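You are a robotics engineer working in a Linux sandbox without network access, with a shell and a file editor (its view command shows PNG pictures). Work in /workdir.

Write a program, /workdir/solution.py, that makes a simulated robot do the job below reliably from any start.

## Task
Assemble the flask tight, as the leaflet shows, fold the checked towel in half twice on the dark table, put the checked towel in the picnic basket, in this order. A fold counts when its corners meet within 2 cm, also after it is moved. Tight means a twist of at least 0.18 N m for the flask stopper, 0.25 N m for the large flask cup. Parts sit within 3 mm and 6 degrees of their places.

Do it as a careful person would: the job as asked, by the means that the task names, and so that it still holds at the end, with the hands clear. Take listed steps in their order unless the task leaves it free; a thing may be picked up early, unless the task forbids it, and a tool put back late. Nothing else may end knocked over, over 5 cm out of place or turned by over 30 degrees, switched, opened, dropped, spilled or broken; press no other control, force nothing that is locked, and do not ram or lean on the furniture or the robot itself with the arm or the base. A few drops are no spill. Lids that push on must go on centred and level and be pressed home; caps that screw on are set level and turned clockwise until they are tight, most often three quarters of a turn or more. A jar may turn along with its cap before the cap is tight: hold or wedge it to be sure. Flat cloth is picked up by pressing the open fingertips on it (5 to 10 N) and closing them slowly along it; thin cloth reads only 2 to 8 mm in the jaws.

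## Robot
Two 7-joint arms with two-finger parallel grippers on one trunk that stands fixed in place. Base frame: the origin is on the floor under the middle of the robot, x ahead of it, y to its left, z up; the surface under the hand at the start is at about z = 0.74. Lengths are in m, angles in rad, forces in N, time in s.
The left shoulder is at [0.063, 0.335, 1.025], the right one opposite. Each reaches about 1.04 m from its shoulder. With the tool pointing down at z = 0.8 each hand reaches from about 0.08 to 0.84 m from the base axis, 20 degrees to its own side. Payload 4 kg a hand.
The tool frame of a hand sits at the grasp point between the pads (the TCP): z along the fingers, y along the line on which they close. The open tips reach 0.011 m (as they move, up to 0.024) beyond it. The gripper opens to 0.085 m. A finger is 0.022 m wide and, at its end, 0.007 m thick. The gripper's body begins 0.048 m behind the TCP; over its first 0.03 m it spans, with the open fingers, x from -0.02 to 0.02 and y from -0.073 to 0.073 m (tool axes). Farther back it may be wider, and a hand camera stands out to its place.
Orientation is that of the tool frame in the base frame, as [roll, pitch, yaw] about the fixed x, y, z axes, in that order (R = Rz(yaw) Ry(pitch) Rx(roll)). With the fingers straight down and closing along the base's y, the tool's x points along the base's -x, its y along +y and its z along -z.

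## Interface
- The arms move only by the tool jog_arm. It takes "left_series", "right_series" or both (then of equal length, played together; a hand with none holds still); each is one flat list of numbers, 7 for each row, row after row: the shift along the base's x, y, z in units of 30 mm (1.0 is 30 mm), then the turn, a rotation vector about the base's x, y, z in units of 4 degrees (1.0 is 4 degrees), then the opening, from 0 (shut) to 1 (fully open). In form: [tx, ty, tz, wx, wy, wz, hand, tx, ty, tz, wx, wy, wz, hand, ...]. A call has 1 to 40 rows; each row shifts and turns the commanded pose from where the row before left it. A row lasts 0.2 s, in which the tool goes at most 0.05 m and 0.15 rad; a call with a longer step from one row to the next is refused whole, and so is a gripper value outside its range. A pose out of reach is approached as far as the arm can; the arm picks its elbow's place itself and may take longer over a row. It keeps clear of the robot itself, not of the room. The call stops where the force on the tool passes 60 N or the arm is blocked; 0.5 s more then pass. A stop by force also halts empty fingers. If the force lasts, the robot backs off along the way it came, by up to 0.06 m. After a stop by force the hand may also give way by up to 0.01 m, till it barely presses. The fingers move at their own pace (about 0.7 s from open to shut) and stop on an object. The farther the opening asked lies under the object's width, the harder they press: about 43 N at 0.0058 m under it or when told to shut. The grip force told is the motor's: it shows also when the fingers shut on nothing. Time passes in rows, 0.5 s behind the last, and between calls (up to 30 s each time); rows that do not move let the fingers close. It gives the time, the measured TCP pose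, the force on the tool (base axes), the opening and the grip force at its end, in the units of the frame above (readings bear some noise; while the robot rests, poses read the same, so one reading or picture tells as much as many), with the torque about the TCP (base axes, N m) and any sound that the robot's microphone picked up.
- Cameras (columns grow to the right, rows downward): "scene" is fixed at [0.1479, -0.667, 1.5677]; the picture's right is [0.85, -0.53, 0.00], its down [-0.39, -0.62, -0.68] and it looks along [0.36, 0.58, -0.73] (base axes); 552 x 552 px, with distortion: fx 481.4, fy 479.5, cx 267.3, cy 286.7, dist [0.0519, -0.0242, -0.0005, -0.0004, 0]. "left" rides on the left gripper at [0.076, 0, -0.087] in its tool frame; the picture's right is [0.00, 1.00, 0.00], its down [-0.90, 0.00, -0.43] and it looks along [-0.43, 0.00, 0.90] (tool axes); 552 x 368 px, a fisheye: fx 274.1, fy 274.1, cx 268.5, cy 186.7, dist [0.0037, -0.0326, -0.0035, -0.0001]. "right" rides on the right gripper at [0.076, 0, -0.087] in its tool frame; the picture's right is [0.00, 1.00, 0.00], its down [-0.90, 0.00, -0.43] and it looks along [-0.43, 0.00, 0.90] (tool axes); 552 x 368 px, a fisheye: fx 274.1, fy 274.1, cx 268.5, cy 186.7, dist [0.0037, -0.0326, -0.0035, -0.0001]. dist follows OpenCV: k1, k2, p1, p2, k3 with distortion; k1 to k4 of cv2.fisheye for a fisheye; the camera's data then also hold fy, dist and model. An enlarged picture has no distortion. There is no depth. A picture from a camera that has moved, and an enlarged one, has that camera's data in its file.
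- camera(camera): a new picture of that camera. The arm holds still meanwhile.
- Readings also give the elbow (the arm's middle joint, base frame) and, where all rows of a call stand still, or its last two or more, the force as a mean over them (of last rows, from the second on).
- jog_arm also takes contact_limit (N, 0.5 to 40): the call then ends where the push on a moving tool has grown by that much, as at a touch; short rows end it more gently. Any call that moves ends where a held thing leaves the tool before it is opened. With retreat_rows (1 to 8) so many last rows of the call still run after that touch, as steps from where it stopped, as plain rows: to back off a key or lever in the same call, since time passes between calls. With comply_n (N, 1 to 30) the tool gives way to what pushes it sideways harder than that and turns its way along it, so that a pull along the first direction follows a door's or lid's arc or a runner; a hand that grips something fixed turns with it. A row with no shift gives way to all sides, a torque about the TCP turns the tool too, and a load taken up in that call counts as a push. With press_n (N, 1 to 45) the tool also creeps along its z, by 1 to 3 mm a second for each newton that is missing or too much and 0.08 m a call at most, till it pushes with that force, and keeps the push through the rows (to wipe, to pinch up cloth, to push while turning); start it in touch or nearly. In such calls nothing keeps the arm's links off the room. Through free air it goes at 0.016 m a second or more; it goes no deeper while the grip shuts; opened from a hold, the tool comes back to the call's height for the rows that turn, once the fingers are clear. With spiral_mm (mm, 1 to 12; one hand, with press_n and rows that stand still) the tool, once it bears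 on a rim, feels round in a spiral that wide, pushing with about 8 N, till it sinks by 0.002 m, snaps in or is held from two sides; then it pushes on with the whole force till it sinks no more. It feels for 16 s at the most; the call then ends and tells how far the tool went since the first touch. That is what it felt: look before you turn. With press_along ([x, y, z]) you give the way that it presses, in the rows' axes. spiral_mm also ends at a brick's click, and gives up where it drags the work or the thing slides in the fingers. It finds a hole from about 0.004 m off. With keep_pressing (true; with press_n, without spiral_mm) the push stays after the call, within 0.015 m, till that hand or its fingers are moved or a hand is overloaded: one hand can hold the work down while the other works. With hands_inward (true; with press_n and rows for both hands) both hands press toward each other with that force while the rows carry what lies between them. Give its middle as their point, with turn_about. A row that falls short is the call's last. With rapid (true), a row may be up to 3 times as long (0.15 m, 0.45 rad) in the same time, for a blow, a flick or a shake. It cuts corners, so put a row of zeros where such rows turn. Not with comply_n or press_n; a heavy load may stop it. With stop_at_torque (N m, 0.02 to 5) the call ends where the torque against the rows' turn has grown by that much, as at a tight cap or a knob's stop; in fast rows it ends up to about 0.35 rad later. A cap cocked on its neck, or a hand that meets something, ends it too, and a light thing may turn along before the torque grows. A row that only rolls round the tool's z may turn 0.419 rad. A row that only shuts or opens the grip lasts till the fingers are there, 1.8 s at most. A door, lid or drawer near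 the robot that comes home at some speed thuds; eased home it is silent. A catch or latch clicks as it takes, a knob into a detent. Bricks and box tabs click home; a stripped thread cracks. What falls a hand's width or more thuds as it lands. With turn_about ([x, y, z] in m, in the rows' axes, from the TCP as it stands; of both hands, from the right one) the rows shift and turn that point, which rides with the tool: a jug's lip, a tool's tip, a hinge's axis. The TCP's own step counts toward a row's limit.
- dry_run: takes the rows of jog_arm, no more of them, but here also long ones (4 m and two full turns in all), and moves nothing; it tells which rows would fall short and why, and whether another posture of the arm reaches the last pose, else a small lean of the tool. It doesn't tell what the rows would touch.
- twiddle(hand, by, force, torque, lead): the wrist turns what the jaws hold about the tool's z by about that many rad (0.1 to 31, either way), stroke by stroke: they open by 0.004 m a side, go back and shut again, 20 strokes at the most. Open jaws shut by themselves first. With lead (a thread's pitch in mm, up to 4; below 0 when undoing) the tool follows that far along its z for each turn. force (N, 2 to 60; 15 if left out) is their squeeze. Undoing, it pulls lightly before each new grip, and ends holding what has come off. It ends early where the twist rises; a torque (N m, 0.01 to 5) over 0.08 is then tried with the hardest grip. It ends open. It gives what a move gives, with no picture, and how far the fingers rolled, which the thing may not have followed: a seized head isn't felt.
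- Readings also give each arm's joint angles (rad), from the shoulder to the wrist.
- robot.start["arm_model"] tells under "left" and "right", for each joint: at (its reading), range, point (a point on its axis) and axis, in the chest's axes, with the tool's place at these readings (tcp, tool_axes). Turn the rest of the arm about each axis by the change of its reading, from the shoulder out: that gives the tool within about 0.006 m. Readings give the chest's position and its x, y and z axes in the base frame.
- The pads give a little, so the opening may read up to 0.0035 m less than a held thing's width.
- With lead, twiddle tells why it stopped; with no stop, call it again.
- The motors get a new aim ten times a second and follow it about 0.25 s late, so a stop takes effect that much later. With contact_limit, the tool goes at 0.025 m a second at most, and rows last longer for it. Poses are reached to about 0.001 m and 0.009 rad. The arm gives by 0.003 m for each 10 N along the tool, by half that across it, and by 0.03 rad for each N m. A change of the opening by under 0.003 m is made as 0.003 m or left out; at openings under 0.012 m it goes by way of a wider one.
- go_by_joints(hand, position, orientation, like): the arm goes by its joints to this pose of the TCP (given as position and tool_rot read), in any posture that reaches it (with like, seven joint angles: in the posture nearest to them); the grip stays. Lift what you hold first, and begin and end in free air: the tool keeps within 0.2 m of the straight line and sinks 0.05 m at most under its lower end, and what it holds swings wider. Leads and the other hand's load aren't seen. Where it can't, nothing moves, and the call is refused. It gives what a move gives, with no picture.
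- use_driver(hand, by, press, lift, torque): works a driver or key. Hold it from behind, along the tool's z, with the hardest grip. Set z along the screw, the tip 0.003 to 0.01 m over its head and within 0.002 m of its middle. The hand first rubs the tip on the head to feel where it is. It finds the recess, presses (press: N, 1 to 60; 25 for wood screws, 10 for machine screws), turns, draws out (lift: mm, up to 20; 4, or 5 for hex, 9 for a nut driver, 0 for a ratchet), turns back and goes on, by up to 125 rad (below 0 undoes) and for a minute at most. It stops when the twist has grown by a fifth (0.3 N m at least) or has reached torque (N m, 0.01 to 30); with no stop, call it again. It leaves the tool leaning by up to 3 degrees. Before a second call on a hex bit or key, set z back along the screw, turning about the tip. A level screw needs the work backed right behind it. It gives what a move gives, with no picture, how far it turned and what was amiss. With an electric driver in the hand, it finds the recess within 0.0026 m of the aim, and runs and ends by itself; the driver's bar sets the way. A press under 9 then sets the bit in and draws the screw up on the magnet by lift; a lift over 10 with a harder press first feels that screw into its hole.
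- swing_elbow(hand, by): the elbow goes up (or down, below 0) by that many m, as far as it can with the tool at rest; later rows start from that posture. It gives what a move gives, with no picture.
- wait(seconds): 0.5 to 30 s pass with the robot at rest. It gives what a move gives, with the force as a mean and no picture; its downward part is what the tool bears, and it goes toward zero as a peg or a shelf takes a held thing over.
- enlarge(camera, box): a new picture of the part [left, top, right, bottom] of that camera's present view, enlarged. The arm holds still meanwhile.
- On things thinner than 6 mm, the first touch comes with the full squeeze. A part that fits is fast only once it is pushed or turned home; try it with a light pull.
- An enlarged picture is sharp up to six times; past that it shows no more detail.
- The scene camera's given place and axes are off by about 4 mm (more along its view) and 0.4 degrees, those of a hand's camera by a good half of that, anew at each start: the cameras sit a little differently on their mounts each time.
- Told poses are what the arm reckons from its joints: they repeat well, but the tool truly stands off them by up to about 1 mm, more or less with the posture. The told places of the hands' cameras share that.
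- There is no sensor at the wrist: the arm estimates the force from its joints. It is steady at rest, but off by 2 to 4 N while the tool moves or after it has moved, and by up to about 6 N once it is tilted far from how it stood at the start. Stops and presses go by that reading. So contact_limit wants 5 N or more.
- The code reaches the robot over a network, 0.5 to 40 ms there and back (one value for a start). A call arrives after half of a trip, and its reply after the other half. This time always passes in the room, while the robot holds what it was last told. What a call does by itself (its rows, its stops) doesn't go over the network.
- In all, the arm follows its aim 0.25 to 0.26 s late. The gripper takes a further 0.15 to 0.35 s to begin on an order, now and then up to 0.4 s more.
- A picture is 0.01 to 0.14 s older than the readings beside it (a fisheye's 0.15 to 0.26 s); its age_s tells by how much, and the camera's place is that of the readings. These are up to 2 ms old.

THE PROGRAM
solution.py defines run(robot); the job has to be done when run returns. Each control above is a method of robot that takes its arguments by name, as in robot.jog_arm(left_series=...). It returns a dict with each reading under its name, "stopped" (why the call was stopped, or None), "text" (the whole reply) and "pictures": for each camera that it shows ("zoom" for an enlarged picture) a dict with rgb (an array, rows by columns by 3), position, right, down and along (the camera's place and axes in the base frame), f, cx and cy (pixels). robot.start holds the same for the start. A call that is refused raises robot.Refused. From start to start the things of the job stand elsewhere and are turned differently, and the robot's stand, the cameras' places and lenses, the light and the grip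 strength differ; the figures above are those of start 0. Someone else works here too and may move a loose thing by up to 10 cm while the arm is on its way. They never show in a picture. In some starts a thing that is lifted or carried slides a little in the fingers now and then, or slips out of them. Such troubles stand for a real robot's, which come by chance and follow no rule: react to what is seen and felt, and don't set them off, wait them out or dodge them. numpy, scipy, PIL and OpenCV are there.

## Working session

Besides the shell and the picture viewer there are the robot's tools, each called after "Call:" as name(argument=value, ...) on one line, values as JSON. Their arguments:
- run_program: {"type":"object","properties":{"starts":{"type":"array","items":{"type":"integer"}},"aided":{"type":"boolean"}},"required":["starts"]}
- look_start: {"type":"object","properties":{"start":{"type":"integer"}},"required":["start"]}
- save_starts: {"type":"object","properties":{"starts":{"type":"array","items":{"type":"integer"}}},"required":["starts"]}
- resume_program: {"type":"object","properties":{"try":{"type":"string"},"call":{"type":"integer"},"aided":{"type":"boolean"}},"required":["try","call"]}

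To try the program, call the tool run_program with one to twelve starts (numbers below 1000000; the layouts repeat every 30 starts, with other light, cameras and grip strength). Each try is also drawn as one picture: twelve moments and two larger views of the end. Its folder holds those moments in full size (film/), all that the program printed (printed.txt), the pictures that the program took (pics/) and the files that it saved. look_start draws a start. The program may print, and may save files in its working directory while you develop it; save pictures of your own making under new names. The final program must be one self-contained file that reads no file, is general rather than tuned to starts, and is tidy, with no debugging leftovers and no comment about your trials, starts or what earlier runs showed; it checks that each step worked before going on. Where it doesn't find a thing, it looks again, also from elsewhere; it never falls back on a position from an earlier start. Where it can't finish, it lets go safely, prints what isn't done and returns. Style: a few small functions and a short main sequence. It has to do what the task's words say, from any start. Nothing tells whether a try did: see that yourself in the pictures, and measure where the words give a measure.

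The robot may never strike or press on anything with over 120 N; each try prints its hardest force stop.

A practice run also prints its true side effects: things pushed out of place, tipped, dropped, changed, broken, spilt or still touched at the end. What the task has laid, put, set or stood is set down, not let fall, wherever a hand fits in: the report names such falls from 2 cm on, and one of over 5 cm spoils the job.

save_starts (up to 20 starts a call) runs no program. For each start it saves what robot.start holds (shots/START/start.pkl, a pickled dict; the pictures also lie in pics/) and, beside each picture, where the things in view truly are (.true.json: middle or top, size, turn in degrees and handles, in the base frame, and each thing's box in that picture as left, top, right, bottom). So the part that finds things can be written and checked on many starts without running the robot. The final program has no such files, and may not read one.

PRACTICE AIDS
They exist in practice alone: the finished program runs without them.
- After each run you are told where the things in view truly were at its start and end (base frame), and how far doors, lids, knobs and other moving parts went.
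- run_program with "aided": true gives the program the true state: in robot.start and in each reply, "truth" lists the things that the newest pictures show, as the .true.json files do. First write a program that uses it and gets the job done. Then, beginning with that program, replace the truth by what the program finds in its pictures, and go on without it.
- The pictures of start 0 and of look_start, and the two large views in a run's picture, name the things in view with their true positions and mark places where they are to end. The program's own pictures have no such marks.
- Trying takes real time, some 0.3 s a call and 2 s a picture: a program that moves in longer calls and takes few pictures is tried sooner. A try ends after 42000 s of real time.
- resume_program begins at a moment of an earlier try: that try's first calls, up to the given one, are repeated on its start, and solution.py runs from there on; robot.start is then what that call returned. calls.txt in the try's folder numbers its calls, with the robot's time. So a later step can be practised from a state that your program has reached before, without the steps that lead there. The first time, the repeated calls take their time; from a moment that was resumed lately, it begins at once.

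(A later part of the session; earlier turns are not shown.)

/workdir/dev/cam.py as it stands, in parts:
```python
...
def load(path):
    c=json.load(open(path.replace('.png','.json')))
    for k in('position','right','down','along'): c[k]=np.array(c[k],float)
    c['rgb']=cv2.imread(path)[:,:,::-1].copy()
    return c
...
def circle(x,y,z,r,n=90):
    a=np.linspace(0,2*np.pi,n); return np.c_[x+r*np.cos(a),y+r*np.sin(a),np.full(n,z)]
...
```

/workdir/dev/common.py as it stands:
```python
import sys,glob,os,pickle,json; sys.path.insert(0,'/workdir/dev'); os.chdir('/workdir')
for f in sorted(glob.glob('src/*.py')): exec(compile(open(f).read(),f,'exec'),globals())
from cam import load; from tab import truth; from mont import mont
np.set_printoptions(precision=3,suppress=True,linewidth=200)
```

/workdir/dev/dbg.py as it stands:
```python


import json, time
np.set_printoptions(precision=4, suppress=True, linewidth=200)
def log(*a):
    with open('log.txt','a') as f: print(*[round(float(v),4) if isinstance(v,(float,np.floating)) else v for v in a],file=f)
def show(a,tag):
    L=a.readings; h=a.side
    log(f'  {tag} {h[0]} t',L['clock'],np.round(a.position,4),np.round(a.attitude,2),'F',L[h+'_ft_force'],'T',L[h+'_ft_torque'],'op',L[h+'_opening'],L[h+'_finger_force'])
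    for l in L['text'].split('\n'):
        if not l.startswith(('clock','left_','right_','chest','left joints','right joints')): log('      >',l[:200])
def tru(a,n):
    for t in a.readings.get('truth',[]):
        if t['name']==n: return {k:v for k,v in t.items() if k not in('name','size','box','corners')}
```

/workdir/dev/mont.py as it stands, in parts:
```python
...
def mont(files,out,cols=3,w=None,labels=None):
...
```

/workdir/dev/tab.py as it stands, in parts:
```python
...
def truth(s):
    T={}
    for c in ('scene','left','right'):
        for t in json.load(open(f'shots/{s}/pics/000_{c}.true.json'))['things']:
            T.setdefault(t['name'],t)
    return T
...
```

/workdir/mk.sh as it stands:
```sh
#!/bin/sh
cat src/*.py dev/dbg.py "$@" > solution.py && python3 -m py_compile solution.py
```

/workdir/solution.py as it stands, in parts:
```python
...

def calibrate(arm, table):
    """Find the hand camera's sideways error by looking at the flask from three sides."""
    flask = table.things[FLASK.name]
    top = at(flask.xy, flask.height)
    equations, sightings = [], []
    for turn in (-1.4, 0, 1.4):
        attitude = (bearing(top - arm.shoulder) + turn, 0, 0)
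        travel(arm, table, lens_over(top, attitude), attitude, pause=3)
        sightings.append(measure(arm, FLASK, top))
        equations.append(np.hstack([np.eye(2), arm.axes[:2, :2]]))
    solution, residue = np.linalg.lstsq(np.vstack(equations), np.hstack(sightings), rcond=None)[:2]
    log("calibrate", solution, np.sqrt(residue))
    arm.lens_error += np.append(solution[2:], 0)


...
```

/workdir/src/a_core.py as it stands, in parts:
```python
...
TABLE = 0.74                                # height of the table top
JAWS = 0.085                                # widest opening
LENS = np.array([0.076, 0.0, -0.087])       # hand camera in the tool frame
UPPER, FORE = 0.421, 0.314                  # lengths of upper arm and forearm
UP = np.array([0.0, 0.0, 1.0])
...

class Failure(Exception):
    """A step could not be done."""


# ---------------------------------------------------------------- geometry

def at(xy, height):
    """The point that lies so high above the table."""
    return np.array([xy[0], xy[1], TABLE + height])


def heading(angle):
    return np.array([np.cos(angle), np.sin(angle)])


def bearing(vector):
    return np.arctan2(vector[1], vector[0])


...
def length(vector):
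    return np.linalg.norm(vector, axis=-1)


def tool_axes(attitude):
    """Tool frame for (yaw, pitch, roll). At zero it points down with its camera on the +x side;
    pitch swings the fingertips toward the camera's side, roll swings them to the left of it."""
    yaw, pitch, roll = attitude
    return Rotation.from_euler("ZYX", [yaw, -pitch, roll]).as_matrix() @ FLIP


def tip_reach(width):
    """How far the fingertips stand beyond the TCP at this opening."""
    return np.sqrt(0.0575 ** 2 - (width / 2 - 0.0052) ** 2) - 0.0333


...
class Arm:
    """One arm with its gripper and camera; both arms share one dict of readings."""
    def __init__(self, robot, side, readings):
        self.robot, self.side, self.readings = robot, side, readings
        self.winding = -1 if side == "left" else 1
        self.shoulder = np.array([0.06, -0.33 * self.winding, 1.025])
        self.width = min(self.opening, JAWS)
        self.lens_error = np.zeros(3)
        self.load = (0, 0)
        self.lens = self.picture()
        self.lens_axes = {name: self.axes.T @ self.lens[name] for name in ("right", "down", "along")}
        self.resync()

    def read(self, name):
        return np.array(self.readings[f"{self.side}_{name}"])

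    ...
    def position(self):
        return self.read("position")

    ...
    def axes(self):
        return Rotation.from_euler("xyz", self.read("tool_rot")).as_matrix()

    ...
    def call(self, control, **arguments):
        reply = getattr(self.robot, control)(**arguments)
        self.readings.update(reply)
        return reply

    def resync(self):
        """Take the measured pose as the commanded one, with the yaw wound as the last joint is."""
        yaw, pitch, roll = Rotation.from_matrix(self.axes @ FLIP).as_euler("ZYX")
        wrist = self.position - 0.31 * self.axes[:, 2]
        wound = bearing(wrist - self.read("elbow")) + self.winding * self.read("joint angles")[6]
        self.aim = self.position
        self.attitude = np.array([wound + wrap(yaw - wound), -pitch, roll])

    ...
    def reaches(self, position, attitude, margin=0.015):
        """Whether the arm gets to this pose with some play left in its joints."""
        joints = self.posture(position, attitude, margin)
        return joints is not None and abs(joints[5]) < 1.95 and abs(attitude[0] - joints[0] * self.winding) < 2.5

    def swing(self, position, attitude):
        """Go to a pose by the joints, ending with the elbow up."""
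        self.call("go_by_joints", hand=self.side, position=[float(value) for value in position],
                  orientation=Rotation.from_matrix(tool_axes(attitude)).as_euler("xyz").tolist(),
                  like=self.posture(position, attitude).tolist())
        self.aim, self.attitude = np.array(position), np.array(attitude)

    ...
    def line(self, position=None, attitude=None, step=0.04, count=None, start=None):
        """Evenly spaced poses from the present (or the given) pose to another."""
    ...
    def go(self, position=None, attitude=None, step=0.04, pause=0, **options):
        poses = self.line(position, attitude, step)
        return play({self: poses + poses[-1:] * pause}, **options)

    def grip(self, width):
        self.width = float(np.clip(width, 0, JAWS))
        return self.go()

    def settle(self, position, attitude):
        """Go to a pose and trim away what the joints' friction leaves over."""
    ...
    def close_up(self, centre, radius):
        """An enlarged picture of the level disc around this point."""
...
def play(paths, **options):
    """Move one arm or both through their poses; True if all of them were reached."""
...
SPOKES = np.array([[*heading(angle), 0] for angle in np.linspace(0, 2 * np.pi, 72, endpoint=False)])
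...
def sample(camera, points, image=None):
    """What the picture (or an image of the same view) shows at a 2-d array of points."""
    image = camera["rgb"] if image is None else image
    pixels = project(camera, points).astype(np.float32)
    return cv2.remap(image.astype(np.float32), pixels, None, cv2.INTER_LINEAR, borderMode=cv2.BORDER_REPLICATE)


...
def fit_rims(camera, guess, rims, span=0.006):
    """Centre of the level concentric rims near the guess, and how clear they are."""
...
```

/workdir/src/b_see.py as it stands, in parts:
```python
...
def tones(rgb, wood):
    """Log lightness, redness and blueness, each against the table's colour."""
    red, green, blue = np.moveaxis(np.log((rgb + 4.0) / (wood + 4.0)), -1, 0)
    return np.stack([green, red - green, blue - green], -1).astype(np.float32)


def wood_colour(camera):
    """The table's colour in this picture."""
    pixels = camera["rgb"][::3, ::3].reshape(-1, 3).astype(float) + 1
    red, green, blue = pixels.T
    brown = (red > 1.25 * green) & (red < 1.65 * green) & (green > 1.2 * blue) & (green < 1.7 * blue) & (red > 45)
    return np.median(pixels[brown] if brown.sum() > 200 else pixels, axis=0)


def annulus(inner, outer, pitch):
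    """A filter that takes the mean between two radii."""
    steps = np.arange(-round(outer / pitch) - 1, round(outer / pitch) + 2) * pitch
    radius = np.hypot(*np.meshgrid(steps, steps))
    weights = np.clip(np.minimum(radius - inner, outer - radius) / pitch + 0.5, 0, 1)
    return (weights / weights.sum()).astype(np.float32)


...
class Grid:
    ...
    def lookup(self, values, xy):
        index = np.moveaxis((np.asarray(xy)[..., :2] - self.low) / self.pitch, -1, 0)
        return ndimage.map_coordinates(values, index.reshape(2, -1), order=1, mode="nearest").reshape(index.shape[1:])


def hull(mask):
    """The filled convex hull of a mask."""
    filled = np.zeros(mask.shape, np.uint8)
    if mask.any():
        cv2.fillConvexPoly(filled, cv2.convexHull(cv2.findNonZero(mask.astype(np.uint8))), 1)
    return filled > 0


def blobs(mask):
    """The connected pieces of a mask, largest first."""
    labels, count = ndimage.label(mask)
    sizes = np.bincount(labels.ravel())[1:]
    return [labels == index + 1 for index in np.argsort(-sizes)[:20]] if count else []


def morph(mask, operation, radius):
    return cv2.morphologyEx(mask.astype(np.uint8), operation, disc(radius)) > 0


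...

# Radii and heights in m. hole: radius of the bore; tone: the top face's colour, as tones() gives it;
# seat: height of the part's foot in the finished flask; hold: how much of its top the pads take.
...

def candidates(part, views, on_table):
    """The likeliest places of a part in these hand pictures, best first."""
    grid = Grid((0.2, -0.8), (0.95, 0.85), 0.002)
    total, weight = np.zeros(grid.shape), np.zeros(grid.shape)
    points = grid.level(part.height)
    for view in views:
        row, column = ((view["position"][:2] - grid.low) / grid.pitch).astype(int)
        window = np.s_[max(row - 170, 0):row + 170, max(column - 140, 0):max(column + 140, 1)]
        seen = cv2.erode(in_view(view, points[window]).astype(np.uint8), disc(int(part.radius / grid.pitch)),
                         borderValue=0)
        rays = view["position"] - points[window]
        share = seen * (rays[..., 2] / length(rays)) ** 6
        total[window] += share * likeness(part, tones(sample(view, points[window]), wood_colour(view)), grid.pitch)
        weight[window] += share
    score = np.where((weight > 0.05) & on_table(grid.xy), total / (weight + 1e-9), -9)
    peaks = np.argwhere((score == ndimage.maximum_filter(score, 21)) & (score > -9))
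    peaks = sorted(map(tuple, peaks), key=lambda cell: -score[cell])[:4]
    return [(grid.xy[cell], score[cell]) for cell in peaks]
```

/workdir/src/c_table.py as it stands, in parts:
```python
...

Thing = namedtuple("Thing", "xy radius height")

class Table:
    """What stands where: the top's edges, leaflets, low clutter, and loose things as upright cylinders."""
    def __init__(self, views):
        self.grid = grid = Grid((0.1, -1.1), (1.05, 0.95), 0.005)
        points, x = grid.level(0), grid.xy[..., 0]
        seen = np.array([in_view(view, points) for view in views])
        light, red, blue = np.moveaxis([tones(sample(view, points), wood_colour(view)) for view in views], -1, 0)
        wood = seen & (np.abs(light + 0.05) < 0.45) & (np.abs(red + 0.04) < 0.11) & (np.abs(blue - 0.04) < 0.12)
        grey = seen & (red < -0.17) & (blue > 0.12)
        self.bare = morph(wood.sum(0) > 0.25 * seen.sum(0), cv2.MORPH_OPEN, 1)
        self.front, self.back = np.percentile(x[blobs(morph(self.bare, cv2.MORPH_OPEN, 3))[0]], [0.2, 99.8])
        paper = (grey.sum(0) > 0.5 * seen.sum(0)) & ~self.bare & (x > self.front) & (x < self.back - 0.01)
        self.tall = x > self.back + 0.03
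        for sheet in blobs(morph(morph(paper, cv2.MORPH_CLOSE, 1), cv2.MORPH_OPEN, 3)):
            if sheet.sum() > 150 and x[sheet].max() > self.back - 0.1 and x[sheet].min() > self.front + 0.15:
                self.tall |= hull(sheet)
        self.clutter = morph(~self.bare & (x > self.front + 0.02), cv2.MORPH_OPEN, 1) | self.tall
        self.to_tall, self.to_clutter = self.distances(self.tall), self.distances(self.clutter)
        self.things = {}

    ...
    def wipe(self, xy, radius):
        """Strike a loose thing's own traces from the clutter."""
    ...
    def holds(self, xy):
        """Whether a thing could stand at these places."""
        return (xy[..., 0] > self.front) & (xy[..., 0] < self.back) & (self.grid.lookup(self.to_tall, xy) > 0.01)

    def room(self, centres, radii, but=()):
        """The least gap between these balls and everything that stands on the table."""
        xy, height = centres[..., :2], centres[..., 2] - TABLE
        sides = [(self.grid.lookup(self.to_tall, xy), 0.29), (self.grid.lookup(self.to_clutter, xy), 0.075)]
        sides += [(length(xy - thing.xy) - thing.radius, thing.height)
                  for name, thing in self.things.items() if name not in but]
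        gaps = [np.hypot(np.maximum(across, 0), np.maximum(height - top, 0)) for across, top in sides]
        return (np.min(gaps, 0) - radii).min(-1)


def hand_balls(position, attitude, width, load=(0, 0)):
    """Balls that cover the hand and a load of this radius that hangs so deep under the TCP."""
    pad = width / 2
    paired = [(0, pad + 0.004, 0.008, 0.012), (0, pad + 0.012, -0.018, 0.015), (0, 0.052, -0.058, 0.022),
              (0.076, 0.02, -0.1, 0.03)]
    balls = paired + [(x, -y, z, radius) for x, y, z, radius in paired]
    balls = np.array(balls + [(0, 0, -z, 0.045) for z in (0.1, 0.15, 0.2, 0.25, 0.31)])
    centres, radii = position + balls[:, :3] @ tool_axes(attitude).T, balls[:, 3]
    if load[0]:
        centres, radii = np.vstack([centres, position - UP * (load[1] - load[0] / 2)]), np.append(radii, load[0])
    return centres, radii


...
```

```bash
cd /workdir
python3 - <<'E'
s=open('src/b_see.py').read()
old=s[s.index('# Radii and heights in m.'):s.index('def candidates')]
new='''# Sizes in m. radius: of the outline; waist: where the pads take it, so far (hold) under its top;
# hole, rim: radii of the top face; tone: that face's colour, as tones() gives it;
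# seat: height of the part's foot in the finished flask; thread: how far it screws down to that.
Part = namedtuple("Part", "name radius waist hold hole rim height tone seat thread")
FLASK = Part("tea flask", 0.0303, 0.0234, 0.028, 0.0148, 0.0176, 0.162, (0.70, -0.32, 0.29), 0.000, 0)
SLEEVE = Part("cork sleeve", 0.0303, 0.0303, 0.008, 0.0273, 0.0303, 0.060, (0.25, -0.04, -0.05), 0.030, 0)
BAND = Part("grip band", 0.0303, 0.0303, 0.010, 0.0273, 0.0303, 0.018, (0.42, -0.08, -0.65), 0.090, 0)
RING = Part("shoulder ring", 0.0282, 0.0282, 0.008, 0.0239, 0.0282, 0.010, (0.15, 0.20, -0.12), 0.130, 0)
INFUSER = Part("leaf infuser", 0.0173, 0.0173, 0.005, 0.0109, 0.0173, 0.050, (0.70, -0.31, 0.31), 0.120, 0)
SEAL = Part("stopper seal", 0.0174, 0.0174, 0.007, 0.0079, 0.0174, 0.012, (-0.30, 0.65, 0.23), 0.167, 0)
STOPPER = Part("flask stopper", 0.0174, 0.0174, 0.011, 0, 0.0172, 0.023, (-0.15, -0.30, 0.32), 0.170, 0.006)
SMALL_CUP = Part("small flask cup", 0.0222, 0.0222, 0.020, 0, 0.0219, 0.048, (0.95, -0.32, 0.28), 0.150, 0)
LARGE_CUP = Part("large flask cup", 0.0270, 0.0270, 0.020, 0, 0.0267, 0.062, (0.20, -0.65, 0.14), 0.140, 0.006)
PARTS = (SLEEVE, BAND, RING, INFUSER, SEAL, STOPPER, SMALL_CUP, LARGE_CUP)
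TONE_WEIGHTS = np.array([0.4, 1.5, 1.0], np.float32)


def rims_of(part):
    return [radius for radius in (part.hole, part.rim) if radius]


def stray(image, part):
    """How far these tones lie from that of the part's top."""
    return length((image - np.float32(part.tone)) * TONE_WEIGHTS)


def likeness(part, image, pitch):
    """For each cell of a level view in tones, how much it looks like the middle of the part's top."""
    def mean(values, inner, outer):
        return cv2.filter2D(values, -1, annulus(inner, outer, pitch))

    radius = 0.022 if part is FLASK else part.rim
    inner = part.hole + 0.0007 if part.hole else -1
    face = mean(image, inner, radius - 0.0007)
    contrast = [length(face - mean(image, radius + 0.002, radius + 0.006))]
    if part.hole:
        contrast.append(length(face - mean(image, part.hole - 0.005, part.hole - 0.001)))
    contrast = np.minimum(np.mean(contrast, 0), 2 * np.min(contrast, 0)).clip(0, 0.6)
    return contrast - 2 * mean(stray(image, part), inner, radius - 0.0007)


'''
s=s.replace(old,new)
open('src/b_see.py','w').write(s)

s=open('src/c_table.py').read()
s=s.replace('Thing = namedtuple("Thing", "xy radius height")','Thing = namedtuple("Thing", "xy part")')
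old=s[s.index('    def room(self'):s.index('def hand_balls')]
new='''    def apart(self, xy, but=()):
        """How far these places lie from the nearest loose thing's middle."""
        return np.min([np.ones(np.shape(xy)[:-1])] + [length(xy - thing.xy) for name, thing in self.things.items()
                                                      if name not in but], 0)

    def room(self, centres, radii, but=(), slack=0):
        """The least gap between these balls and everything that stands on the table, give or take the slack."""
        xy, height = centres[..., :2], centres[..., 2] - TABLE
        sides = [(self.grid.lookup(self.to_tall, xy), 0.29), (self.grid.lookup(self.to_clutter, xy) - slack, 0.075)]
        sides += [(length(xy - thing.xy) - thing.part.radius - slack, thing.part.height)
                  for name, thing in self.things.items() if name not in but]
        gaps = [np.hypot(np.maximum(across, 0), np.maximum(height - top, 0)) for across, top in sides]
        return (np.min(gaps, 0) - radii).min(-1)

    def spots(self, name, near, apart):
        """Free places for a loose thing, best first: so far from the others, and near this place."""
        xy = self.grid.xy[::3, ::3].reshape(-1, 2)
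        xy = xy[(xy[:, 0] > self.front + 0.055) & (self.grid.lookup(self.to_clutter, xy) > 0.055)]
        gap = self.apart(xy, [name])
        order = np.argsort(0.1 * length(xy - near) - np.minimum(gap, apart))
        return xy[order][gap[order] > 0.07]


'''
s=s.replace(old,new)
old=s[s.index('def hand_balls'):]
new='''def hand_balls(position, attitude, width, load=None):
    """Balls that cover the hand and its load."""
    pad = width / 2
    paired = [(0, pad + 0.004, 0.008, 0.012), (0, pad + 0.012, -0.018, 0.015), (0, 0.052, -0.058, 0.022),
              (0.076, 0.02, -0.1, 0.03)]
    balls = paired + [(x, -y, z, radius) for x, y, z, radius in paired]
    balls = np.array(balls + [(0, 0, -z, 0.045) for z in (0.1, 0.15, 0.2, 0.25, 0.31)])
    centres, radii = position + balls[:, :3] @ tool_axes(attitude).T, balls[:, 3]
    if load:
        radius = load.part.radius
        centres, radii = np.vstack([centres, position - UP * (load.hang - radius / 2)]), np.append(radii, radius)
    return centres, radii


def hand_room(table, poses, width, load=None, but=(), slack=0):
    return min(table.room(*hand_balls(*pose, width, load), but, slack) for pose in poses)


def draw_in(arm, position, attitude):
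    """The place nearest to this one, at its height, that the arm reaches in this attitude."""
    outward = np.append(heading(bearing(position - 0.31 * tool_axes(attitude)[:, 2] - arm.shoulder)), 0)
    for shift in sorted(np.arange(-0.3, 0.15, 0.01), key=abs):
        if arm.reaches(position + shift * outward, attitude, 0.008):
            return position + shift * outward
    return position


def travel(arm, table, position, attitude, pause=0):
    """Go up, across and down to a pose, high enough to clear everything on the way even if it was shifted."""
    routes = []
    for height in np.arange(max(arm.aim[2], position[2]) - TABLE, 0.5, 0.03):
        over_start = draw_in(arm, at(arm.aim, height), arm.attitude)
        over_end = draw_in(arm, at(position, height), attitude)
        across = arm.line(over_end, attitude, 0.035, start=(over_start, arm.attitude))
        across = [(over_start, arm.attitude)] + [(draw_in(arm, *pose), pose[1]) for pose in across]
        room = hand_room(table, across, arm.width, arm.load, slack=0.1)
        routes.append((min(room, 0.02) - 0.001 * height, across + [(position, attitude)]))
        if room > 0.02:
            break
    poses = []
    for pose in max(routes, key=lambda route: route[0])[1]:
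        poses += arm.line(*pose, step=0.045, start=poses[-1] if poses else None)
    if not play({arm: poses + poses[-1:] * pause}):
        raise Mishap(f"the {arm.side} arm was stopped on its way")


def best_attitude(arm, table, poses_of, width, pitches=(0,), but=()):
    """(room, attitude) in which the arm reaches all positions of poses_of(attitude) with the most room."""
    choices = []
    for pitch in pitches:
        for yaw in np.arange(-3.6, 3.6, 0.15):
            attitude = np.array([yaw, pitch, 0])
            poses = [(position, attitude) for position in poses_of(attitude)]
            if all(arm.reaches(*pose) for pose in poses):
                room = hand_room(table, poses, width, but=but)
                twist = abs(yaw - bearing(poses[0][0] - arm.shoulder))
                choices.append((min(room, 0.025) - 0.002 * twist - 0.03 * abs(pitch), room, attitude))
    return max(choices, key=lambda choice: choice[0])[1:] if choices else (-1, None)


def rest_pose(arm):
    return np.array([0.42, 1.45 * arm.shoulder[1], 1.12]), np.array([0, 0.1, 0])


def rest(arm, table):
    """Park the arm high up on its own side, with its elbow up."""
    if length(arm.aim - rest_pose(arm)[0]) > 0.001:
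        travel(arm, table, *rest_pose(arm))
    if abs(arm.read("joint angles")[2]) > 0.6:
        arm.swing(*rest_pose(arm))


def survey(arms):
    """Hand pictures of the whole table, in a far row and a near row."""
    play({arm: arm.line([0.42, arm.aim[1], 1.15]) for arm in arms})
    for arm in arms:
        arm.swing(*rest_pose(arm))
    views = []
    for x, pitch, order in [(0.58, 0.445, 1), (0.46, -0.15, -1)]:
        for sideways in [(0.6, -0.2), (0.4, -0.4), (0.2, -0.6), (0.0, -0.75)][::order]:
            paths = {arm: arm.line([x, y, 1.08], (0, pitch, 0)) for arm, y in zip(arms, sideways)}
            play({arm: poses + poses[-1:] * 2 for arm, poses in paths.items()})
            views += [arm.picture() for arm in arms]
    for index, arm in enumerate(arms):
        arm.wood = np.median([wood_colour(view) for view in views[index::2]], 0)
    return views
'''
s=s.replace(old,new)
open('src/c_table.py','w').write(s)

s=open('src/a_core.py').read()
s=s.replace('''class Failure(Exception):
    """A step could not be done."""
''','''class Failure(Exception):
    """A step could not be done."""


class Mishap(Failure):
    """A step went wrong, but is worth another try."""
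''')
s=s.replace('''        self.load = (0, 0)
''','''        self.load = self.wood = None
''')
open('src/a_core.py','w').write(s)
E
cat > src/d_flask.py <<'E'


# ---------------------------------------------------------------- finding and carrying parts

Load = namedtuple("Load", "part hang")      # hang: the TCP's height above the part's foot
LEANS = (0, 0.2, 0.35, 0.5, 0.65)           # pitches that take a hand beyond its upright reach


def lens_over(point, attitude, distance=0.187):
    """Where the TCP stands when the hand camera is straight above this point."""
    return point + distance * UP - tool_axes(attitude) @ LENS


def measure(arm, thing):
    """The exact middle of a thing's top face, seen from above, or None if it isn't about there."""
    part, top = thing.part, at(thing.xy, thing.part.height)
    picture = arm.close_up(top, part.rim + 0.016)
    centre, contrast = fit_rims(picture, top, rims_of(part), 0.009)
    face = sample(picture, (centre + max((part.hole + part.rim) / 2, part.rim - 0.003) * SPOKES)[None])
    unlike = np.percentile(stray(tones(face, arm.wood), part), 80)
    log("measure", part.name, part.height, (centre - top)[:2], "c", contrast / len(rims_of(part)), "u", unlike, np.median(tones(face, arm.wood)[0], 0))
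    if contrast < 0.25 * len(rims_of(part)) or unlike > 0.6:
        return None
    return (centre - arm.axes @ arm.lens_error)[:2]


def look_around(arm, table, thing, spread):
    """Likely places of a thing, from three new pictures around where it was."""
    views = []
    for sideways in (-spread, 0, spread):
        target = at(thing.xy + [0, sideways], 0)
        attitude = np.array([bearing(target - arm.shoulder), 0.2, 0])
        travel(arm, table, draw_in(arm, lens_over(target, attitude, 0.44), attitude), attitude, pause=3)
        views.append(arm.picture())
    return candidates(thing.part, views, lambda xy: table.holds(xy) & (table.apart(xy, [thing.part.name]) > 0.03))


def locate(arm, table, name):
    """Look straight down on a thing and note where it stands; search for it if it isn't there."""
    last = table.things[name]
    for spread in (0, 0.08, 0.25, 0.45):
        for xy in look_around(arm, table, last, spread)[:2] if spread else [last.xy]:
            table.things[name] = thing = last._replace(xy=xy)
            top = at(xy, thing.part.height)
            room, attitude = best_attitude(arm, table, lambda pose: [lens_over(top, pose)], arm.width, LEANS)
            if room > 0:
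                travel(arm, table, lens_over(top, attitude), attitude, pause=3)
                xy = measure(arm, thing)
                if xy is not None:
                    table.things[name] = thing._replace(xy=xy)
                    return xy
        table.things[name] = last
    raise Failure(f"the {name} is nowhere to be seen")


def calibrate(arm, table):
    """Find the hand camera's sideways error by looking at the flask from three sides."""
    top = at(locate(arm, table, FLASK.name), FLASK.height)
    equations, sightings = [], []
    for turn in (-1.4, 0, 1.4):
        attitude = np.array([bearing(top - arm.shoulder) + turn, 0, 0])
        travel(arm, table, lens_over(top, attitude), attitude, pause=3)
        sightings.append(measure(arm, table.things[FLASK.name]))
        equations.append(np.hstack([np.eye(2), arm.axes[:2, :2]]))
    if any(sighting is None for sighting in sightings):
        raise Mishap("the flask went out of sight")
    solution, residue = np.linalg.lstsq(np.vstack(equations), np.hstack(sightings), rcond=None)[:2]
    log("calibrate", solution, np.sqrt(residue))
    if residue[0] > 0.001 ** 2:
        raise Mishap("the sightings of the flask disagree")
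    arm.lens_error += np.append(solution[2:], 0)


def grasp_point(thing, attitude):
    """Where the TCP stands to hold a thing by its top."""
    part = thing.part
    tips = at(thing.xy, max(part.height - part.hold, 0.002 + 0.011 * np.sin(attitude[1])))
    return tips - tip_reach(2 * part.waist) * tool_axes(attitude)[:, 2]


def open_width(part):
    return min(2 * part.waist + 0.022, JAWS)


def grasp_attitude(arm, table, thing, pitches=(0,)):
    """The best attitude in which the arm can take or leave a thing, or None."""
    def poses_of(attitude):
        return [grasp_point(thing, attitude) + lift * UP for lift in (0, 0.05)]

    room, attitude = best_attitude(arm, table, poses_of, open_width(thing.part), pitches, [thing.part.name])
    return attitude if room > 0.004 else None


def holds(arm):
    return abs(arm.opening - 2 * arm.load.part.waist) < 0.004


def pick(arm, table, name, attitude):
    """Take a thing that was just located, and lift it off the table."""
    thing = table.things[name]
    grasp = grasp_point(thing, attitude)
    arm.width = open_width(thing.part)
    travel(arm, table, grasp + (thing.part.hold + 0.012) * UP, attitude)
    if not arm.go(grasp + 0.001 * UP, contact_limit=9):
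        raise Mishap(f"the fingers met something beside the {name}")
    arm.settle(grasp, attitude)
    arm.grip(2 * thing.part.waist - 0.007)
    arm.load = Load(thing.part, grasp[2] - TABLE)
    show(arm, "picked " + name)
    if not holds(arm):
        raise Mishap(f"the fingers missed the {name}")


def let_go(arm):
    """Open the fingers and draw them up off the load."""
    part, arm.load = arm.load.part, None
    arm.grip(min(2 * part.waist + 0.016, JAWS))
    arm.go(arm.aim + (part.hold + 0.01) * UP)


def put_down(arm, table, spots):
    """Stand the load on the first of these places that the arm can get to."""
    part, hang = arm.load
    for xy in spots:
        attitude = grasp_attitude(arm, table, Thing(xy, part), [arm.attitude[1]])
        if attitude is not None:
            stand = grasp_point(Thing(xy, part), attitude)
            travel(arm, table, stand + 0.025 * UP, attitude)
            arm.go(stand - 0.003 * UP, contact_limit=6)
            table.things[part.name] = Thing(xy, part)
            return let_go(arm)
    raise Failure(f"there is no room for the {part.name}")


def move(arms, table, name, spots):
    """Carry a thing to one of these places, with the first arm that can take it."""
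    for arm, other in (arms, arms[::-1]):
        if grasp_attitude(arm, table, table.things[name], LEANS) is not None:
            rest(other, table)
            locate(arm, table, name)
            attitude = grasp_attitude(arm, table, table.things[name], LEANS)
            if attitude is None:
                raise Mishap(f"the {name} got out of reach")
            pick(arm, table, name, attitude)
            del table.things[name]
            return put_down(arm, table, spots)
    raise Failure(f"neither hand can take the {name}")


def recover(arms, table):
    """After a mishap: stand a held part on the table, and get the hands clear."""
    for arm in arms:
        if arm.load and holds(arm):
            table.things.pop(arm.load.part.name, None)
            put_down(arm, table, table.spots(arm.load.part.name, arm.aim[:2], 0.11))
        elif arm.load:
            table.things[arm.load.part.name] = Thing(arm.position[:2], arm.load.part)
            let_go(arm)


def persist(arms, table, step, *arguments):
    """Do a step, starting it anew after each mishap."""
    for _ in range(5):
        try:
            return step(arms, table, *arguments)
        except Mishap as mishap:
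            print(f"{mishap}; trying again")
            log("MISHAP", mishap); show(arms[0], "mishap"); show(arms[1], "mishap")
            recover(arms, table)
    raise Failure(f"{step.__name__} kept going wrong")


# ---------------------------------------------------------------- assembling the flask

def workable(arms, table, xy):
    """Whether the first arm can build on a flask here while the second holds it from the side."""
    builder, holder = (length(xy - arm.shoulder[:2]) for arm in arms)
    return ((0.36 < builder) & (builder < 0.6) & (0.73 < holder) & (holder < 0.97)
            & (table.grid.lookup(table.to_tall, xy) > 0.15) & (xy[..., 0] > table.front + 0.035))


def work_spots(arms, table):
    spots = table.spots(FLASK.name, table.things[FLASK.name].xy, 0.12)
    return spots[workable(arms, table, spots)]


def share_roles(arms, table):
    """(builder, holder): the arm that can take more of the parts builds."""
    def merit(pair):
        within = sum(grasp_attitude(pair[0], table, table.things[part.name]) is not None for part in PARTS)
        return len(work_spots(pair, table)) > 0, within

    return max((arms, arms[::-1]), key=merit)


def set_up(arms, table):
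    """Stand the flask where both arms can work on it, and calibrate the builder's camera there."""
    xy = table.things[FLASK.name].xy
    if not workable(arms, table, xy) or table.apart(xy, [FLASK.name]) < 0.1:
        move(arms, table, FLASK.name, work_spots(arms, table))
    rest(arms[1], table)
    calibrate(arms[0], table)


def in_hand(arm):
    """Where the top of the load sits in the fingers, as the hand camera sees it."""
    part, hang = arm.load
    arm.go(pause=1)
    top = arm.position + arm.axes[:, 2] * (hang - part.height)
    centre, contrast = fit_rims(arm.close_up(top, part.rim + 0.012), top, rims_of(part), 0.009)
    log("in hand", arm.axes.T @ (centre - top), contrast, arm.opening)
    return arm.axes.T @ (centre - top)


def take(arms, table, part):
    """The builder takes a part with its fingers upright, once it stands where that can be done."""
    builder = arms[0]
    if grasp_attitude(builder, table, table.things[part.name]) is None:
        spots = table.spots(part.name, table.things[FLASK.name].xy, 0.12)
        move(arms, table, part.name,
             (xy for xy in spots if grasp_attitude(builder, table, Thing(xy, part)) is not None))
    rest(arms[1], table)
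    locate(builder, table, part.name)
    attitude = grasp_attitude(builder, table, table.things[part.name])
    if attitude is None:
        raise Mishap(f"the {part.name} got out of reach")
    pick(builder, table, part.name, attitude)
    del table.things[part.name]


def lower_onto(arm, xy, depth):
    """Lower the TCP over the flask, feeling for the way in if need be; True if it bears at that height."""
    for spiral in (0, 3):
        if spiral:
            arm.go(pause=2, press_n=8, spiral_mm=spiral)
            show(arm, "spiral")
            xy = arm.position[:2]
        touched = not arm.go(at(xy, depth - 0.006), contact_limit=7)
        show(arm, "down"); log("over seat", arm.position[2] - TABLE - depth)
        if arm.position[2] - TABLE < depth + 0.003:
            return touched
    return False


def hold_flask(holder, table, xy):
    """Take the flask by its sleeve from the side and press it to the table; returns the way back."""
    def approach(turn):
        attitude = np.array([bearing(xy - holder.shoulder[:2]) + turn, 1.35, 0])
        back = -np.append(heading(attitude[0]), 0)
        return [(at(xy, height) + out * back, attitude) for out, height in ((0.2, 0.37), (0.1, 0.115), (0, 0.092))]

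    ways = [way for way in map(approach, (0, 0.15, -0.15, 0.3, -0.3)) if all(holder.reaches(*pose) for pose in way)]
    if not ways:
        raise Failure("the second hand cannot reach the flask")
    way = max(ways, key=lambda way: min(hand_room(table, way, JAWS, but=[FLASK.name]), 0.015))
    holder.grip(JAWS)
    holder.swing(*way[0])
    holder.go(*way[1])
    holder.settle(*way[2])
    holder.grip(0)
    holder.go(pause=3, press_n=16, press_along=[0, 0, -1], keep_pressing=True)
    show(holder, "holding")
    return way[::-1]


def release_flask(holder, way):
    holder.go(holder.position + 0.0003 * UP)
    holder.grip(JAWS)
    for pose in way[1:]:
        holder.go(*pose)
    holder.swing(*rest_pose(holder))


def tighten(arm, part):
    """Screw the held part down till the twist rises, then firm it; True if it is tight at its seat."""
    start = arm.position[2]
    reply = arm.call("twiddle", hand=arm.side, by=24, force=20, torque=0.33, lead=3)
    arm.resync()
    show(arm, "twiddle"); log("sank", start - arm.position[2], tru(arm, part.name))
    arm.width = arm.opening
    arm.go(attitude=[bearing(arm.aim - arm.shoulder) + 0.5, *arm.attitude[1:]])
    arm.grip(0)
    poses = arm.line(attitude=arm.attitude - [0.6, 0, 0], count=20)
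    firm = not play({arm: poses}, stop_at_torque=0.33)
    show(arm, "firm")
    return firm or "twist at the wrist rose" in reply["text"]


def mount(arms, table, part):
    """Take a part and seat it on the flask."""
    builder, holder = arms
    take(arms, table, part)
    hang, gripped = builder.load.hang, in_hand(builder)
    xy = locate(builder, table, FLASK.name)
    flask = table.things[FLASK.name].part
    attitude = np.array([bearing(xy - builder.shoulder[:2]), 0, 0])
    travel(builder, table, at(xy, flask.height + hang + 0.025), attitude)
    builder.settle(at(xy, flask.height + hang + 0.004), attitude)
    if length(in_hand(builder) - gripped) > 0.0015 or not holds(builder):
        raise Mishap(f"the {part.name} slid in the fingers")
    if not lower_onto(builder, xy, max(part.seat + part.thread + hang, flask.height - PALM)):
        builder.go(at(builder.aim, flask.height + hang + 0.02))
        raise Mishap(f"the {part.name} did not go on")
    if part is not SLEEVE:
        builder.go(pause=3, press_n=10)
        show(builder, "press")
    tight = True
    if part.thread:
        way = hold_flask(holder, table, builder.position[:2])
        tight = tighten(builder, part)
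    let_go(builder)
    builder.go(at(builder.aim, max(flask.height, part.seat + part.height) + 0.04))
    if part.thread:
        release_flask(holder, way)
    if not tight:
        raise Failure(f"the {part.name} did not get tight")
    if part.seat + part.height > flask.height:
        crown = part._replace(name=FLASK.name, radius=FLASK.radius, height=part.seat + part.height)
        table.things[FLASK.name] = Thing(builder.position[:2], crown)


def assemble(arms, table, views):
    for part in (FLASK, *PARTS):
        places = candidates(part, views, table.holds)
        if not places:
            raise Failure(f"the {part.name} is nowhere to be seen")
        table.things[part.name] = Thing(places[0], part)
        table.wipe(places[0], part.radius)
    log({name: thing.xy for name, thing in table.things.items()})
    arms = share_roles(arms, table)
    log("builder", arms[0].side)
    persist(arms, table, set_up)
    for part in PARTS:
        persist(arms, table, mount, part)
        log("mounted", part.name, arms[0].read("joint angles"))
    return arms
E
python3 - <<'E'
s=open('/workdir/src/b_see.py').read()
s=s.replace("    return [(grid.xy[cell], score[cell]) for cell in peaks]","    return [grid.xy[cell] for cell in peaks]")
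open('/workdir/src/b_see.py','w').write(s)
s=open('/workdir/src/a_core.py').read()
s=s.replace("UPPER, FORE =","PALM = 0.047                                # from the TCP back to the gripper's body\nUPPER, FORE =",1)
open('/workdir/src/a_core.py','w').write(s)
E
cat > dev/x3.py <<'E'

def run(robot):
    R=dict(robot.start); arms=(Arm(robot,'left',R),Arm(robot,'right',R))
    try:
        views=survey(arms); table=Table(views)
        arms=assemble(arms,table,views)
        locate(arms[0],table,FLASK.name)
        rest(arms[0],table); robot.camera(camera='scene')
    except Failure as f:
        print('FAILED',f); log('FAILED',f); show(arms[0],'end'); show(arms[1],'end')
E
./mk.sh dev/x3.py && cat > dev/t8.py <<'E'
exec(open('dev/common.py').read())
def log(*a): pass
def mkarm(side):
    a=Arm.__new__(Arm); a.side=side; a.winding=-1 if side=='left' else 1; a.shoulder=np.array([0.06,-0.33*a.winding,1.025]); return a
ims=[]
for d in sorted(glob.glob(sys.argv[1])):
    s=int(d.split('start')[1]); T=truth(s%30)
    views=[load(f) for f in sorted(glob.glob(d+'/pics/*.png')) if ('left' in f or 'right' in f) and '/000_' not in f][-16:]
    table=Table(views)
    for p in (FLASK,*PARTS):
        c=candidates(p,views,table.holds); table.things[p.name]=Thing(c[0],p); table.wipe(c[0],p.radius)
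    arms=share_roles((mkarm('left'),mkarm('right')),table)
    xy=table.things[FLASK.name].xy; W=work_spots(arms,table)
    print(s,arms[0].side,xy,workable(arms,table,xy),round(table.apart(xy,[FLASK.name]),3),len(W),W[:1],table.apart(W[:1],[FLASK.name]),[p.name for p in PARTS if grasp_attitude(arms[0],table,table.things[p.name]) is None],'move' ,grasp_attitude(arms[0],table,table.things[FLASK.name],LEANS))
    im=np.zeros(table.grid.shape+(3,),np.uint8); im[table.bare]=(40,70,110); im[table.clutter]=(0,150,0); im[table.tall]=(200,200,200)
    for t in table.things.values(): cv2.circle(im,tuple(((t.xy-table.grid.low)/0.005).astype(int)[::-1].tolist()),int(t.part.radius/0.005),(0,0,255) if t.part is not FLASK else (255,0,255),1)
    for w in W[:1]: cv2.circle(im,tuple(((w-table.grid.low)/0.005).astype(int)[::-1].tolist()),3,(255,255,0),-1)
    ims.append(im[::-1,::-1].copy())
mont(ims,'pics/maps.png',3,None,[d.split('/')[1] for d in sorted(glob.glob(sys.argv[1]))])
E
time python3 dev/t8.py 'runs/011_*'
```

```text
0 left [ 0.6   -0.616] False 0.184 29 [[0.625 0.22 ]] [0.121] ['cork sleeve', 'grip band', 'leaf infuser', 'small flask cup', 'large flask cup'] move None
1 left [0.78  0.536] False 0.015 9 [[0.655 0.325]] [0.141] ['cork sleeve', 'leaf infuser', 'small flask cup', 'large flask cup'] move None
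10 left [0.824 0.32 ] False 0.198 2 [[0.46 0.34]] [0.128] ['cork sleeve', 'shoulder ring', 'stopper seal', 'flask stopper', 'small flask cup'] move None
13 left [0.694 0.402] False 0.141 17 [[0.61  0.445]] [0.104] ['shoulder ring', 'leaf infuser', 'flask stopper'] move [1.35 0.   0.  ]
15 left [0.64  0.106] False 0.118 46 [[0.55 0.22]] [0.111] ['small flask cup'] move [0.15 0.   0.  ]
19 left [0.496 0.412] True 0.104 2 [[0.61 0.31]] [0.076] ['cork sleeve', 'leaf infuser', 'stopper seal', 'flask stopper', 'large flask cup'] move [0.15 0.   0.  ]
21 right [ 0.706 -0.24 ] False 0.15 0 [] [] ['shoulder ring', 'flask stopper', 'large flask cup'] move [1.35 0.   0.  ]
22 left [0.516 0.04 ] False 0.162 32 [[0.595 0.43 ]] [0.124] ['grip band', 'leaf infuser', 'flask stopper', 'small flask cup'] move [-0.6  0.   0. ]
29 left [ 0.542 -0.048] False 0.123 15 [[0.61  0.325]] [0.122] ['grip band', 'leaf infuser', 'stopper seal', 'small flask cup'] move [0.15 0.   0.  ]
3 left [ 0.598 -0.616] False 0.018 0 [] [] ['cork sleeve', 'shoulder ring', 'stopper seal', 'flask stopper', 'small flask cup'] move None
4 left [0.522 0.046] False 0.144 59 [[0.64  0.235]] [0.126] ['cork sleeve', 'grip band', 'small flask cup'] move [-0.6  0.   0. ]
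8 left [ 0.604 -0.582] False 0.704 6 [[0.655 0.325]] [0.105] ['shoulder ring', 'stopper seal', 'large flask cup'] move None
real	0m58.797s
user	0m58.137s
sys	0m0.405s
```

View /workdir/pics/maps.png

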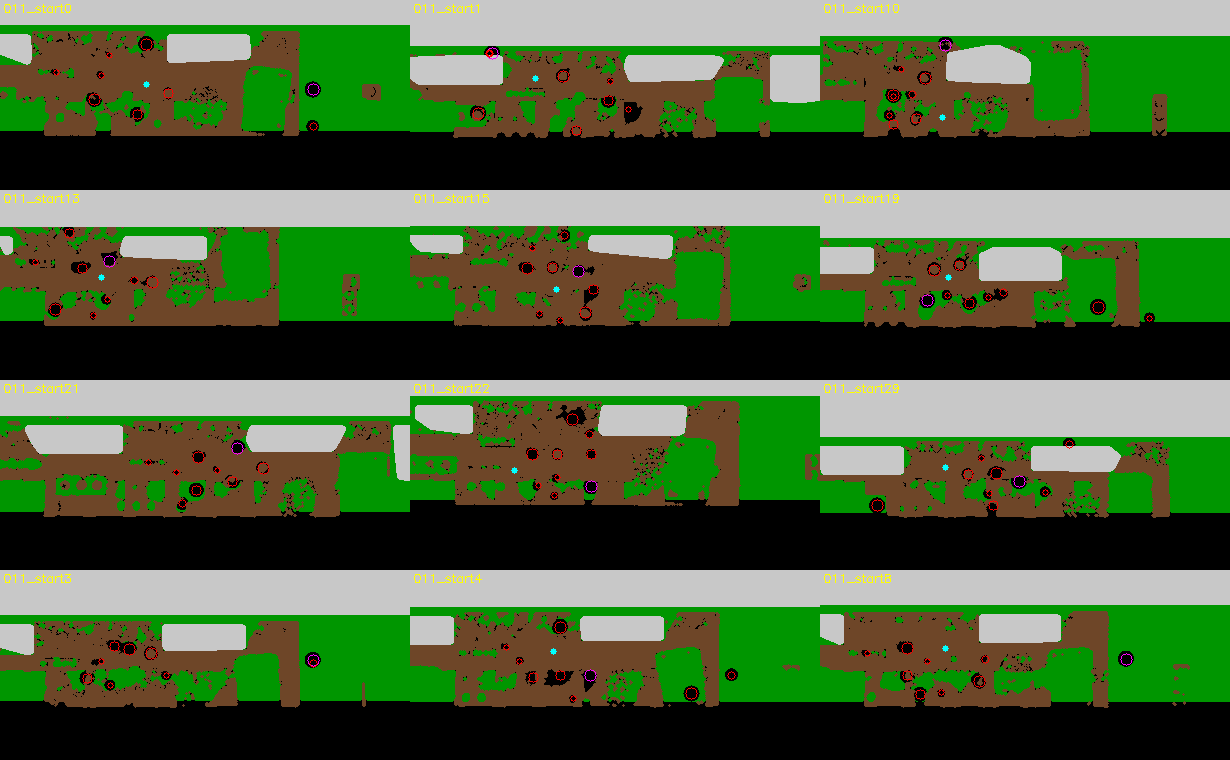

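```bash
cd /workdir && cat dev/t5.py; ls runs/011_start0/pics | head -30; python3 dev/t8.py 'runs/012_*'
```

```text
from common import *
for run in sorted(glob.glob('runs/011_*')):
    s=int(run.split('start')[1]); T=truth(s)
    V=[load(f) for f in sorted(glob.glob(run+'/pics/*png')) if 'scene' not in f]
    tx,ty=T['dark table']['top'][:2]
    on=lambda xy:(np.abs(xy[...,0]-tx)<0.24)&(xy[...,1]>ty-1)
    out=f'{s:2d} '
    for p in (FLASK,)+PARTS:
        C=candidates(p,V,on); t=np.array(T[p.name]['centre'][:2])
        k=[i for i,(xy,sc) in enumerate(C) if length(xy-t)<0.012]
        o=[sc for i,(xy,sc) in enumerate(C) if i not in k]
        out+=f"| {k[0] if k else 'X'} {C[k[0]][1] if k else 0:5.2f} {max(o):5.2f} "
    print(out)
000_left.json
000_left.png
000_right.json
000_right.png
000_scene.json
000_scene.png
004_left.json
004_left.png
005_right.json
005_right.png
007_left.json
007_left.png
008_right.json
008_right.png
010_left.json
010_left.png
011_right.json
011_right.png
014_left.json
014_left.png
015_right.json
015_right.png
2 left [ 0.614 -0.702] False 0.032 39 [[0.415 0.46 ]] [0.127] ['leaf infuser', 'flask stopper', 'small flask cup'] move None
```

```bash
cd /workdir && python3 - <<'E'
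s=open('src/c_table.py').read()
s=s.replace('''        self.front, self.back = np.percentile(x[blobs(morph(self.bare, cv2.MORPH_OPEN, 3))[0]], [0.2, 99.8])
''','''        top = blobs(morph(self.bare, cv2.MORPH_OPEN, 3))[0]
        self.front, self.back = np.percentile(x[top], [0.2, 99.8])
        self.top = hull(blobs(morph(self.bare, cv2.MORPH_OPEN, 1))[0])
''')
s=s.replace('''        return (xy[..., 0] > self.front) & (xy[..., 0] < self.back) & (self.grid.lookup(self.to_tall, xy) > 0.01)''',
'''        return (self.grid.lookup(self.top, xy) & (xy[..., 0] > self.front + 0.01) & (xy[..., 0] < self.back - 0.01)
                & (self.grid.lookup(self.to_tall, xy) > 0.01))''')
open('src/c_table.py','w').write(s)
s=open('dev/t8.py').read()
s=s.replace('[-16:]','[:16] if "011" in d else [load(f) for f in sorted(glob.glob(d+"/pics/*.png")) if ("left" in f or "right" in f) and "/000_" not in f][2*("012" not in d):][:16]')
open('dev/t8.py','w').write(s)
E
python3 dev/t8.py 'runs/012_*'; ./mk.sh dev/x3.py
```

```text
2 left [0.516 0.284] True 0.098 80 [[0.505 0.28 ]] [0.102] [] move [-0.15  0.    0.  ]
```

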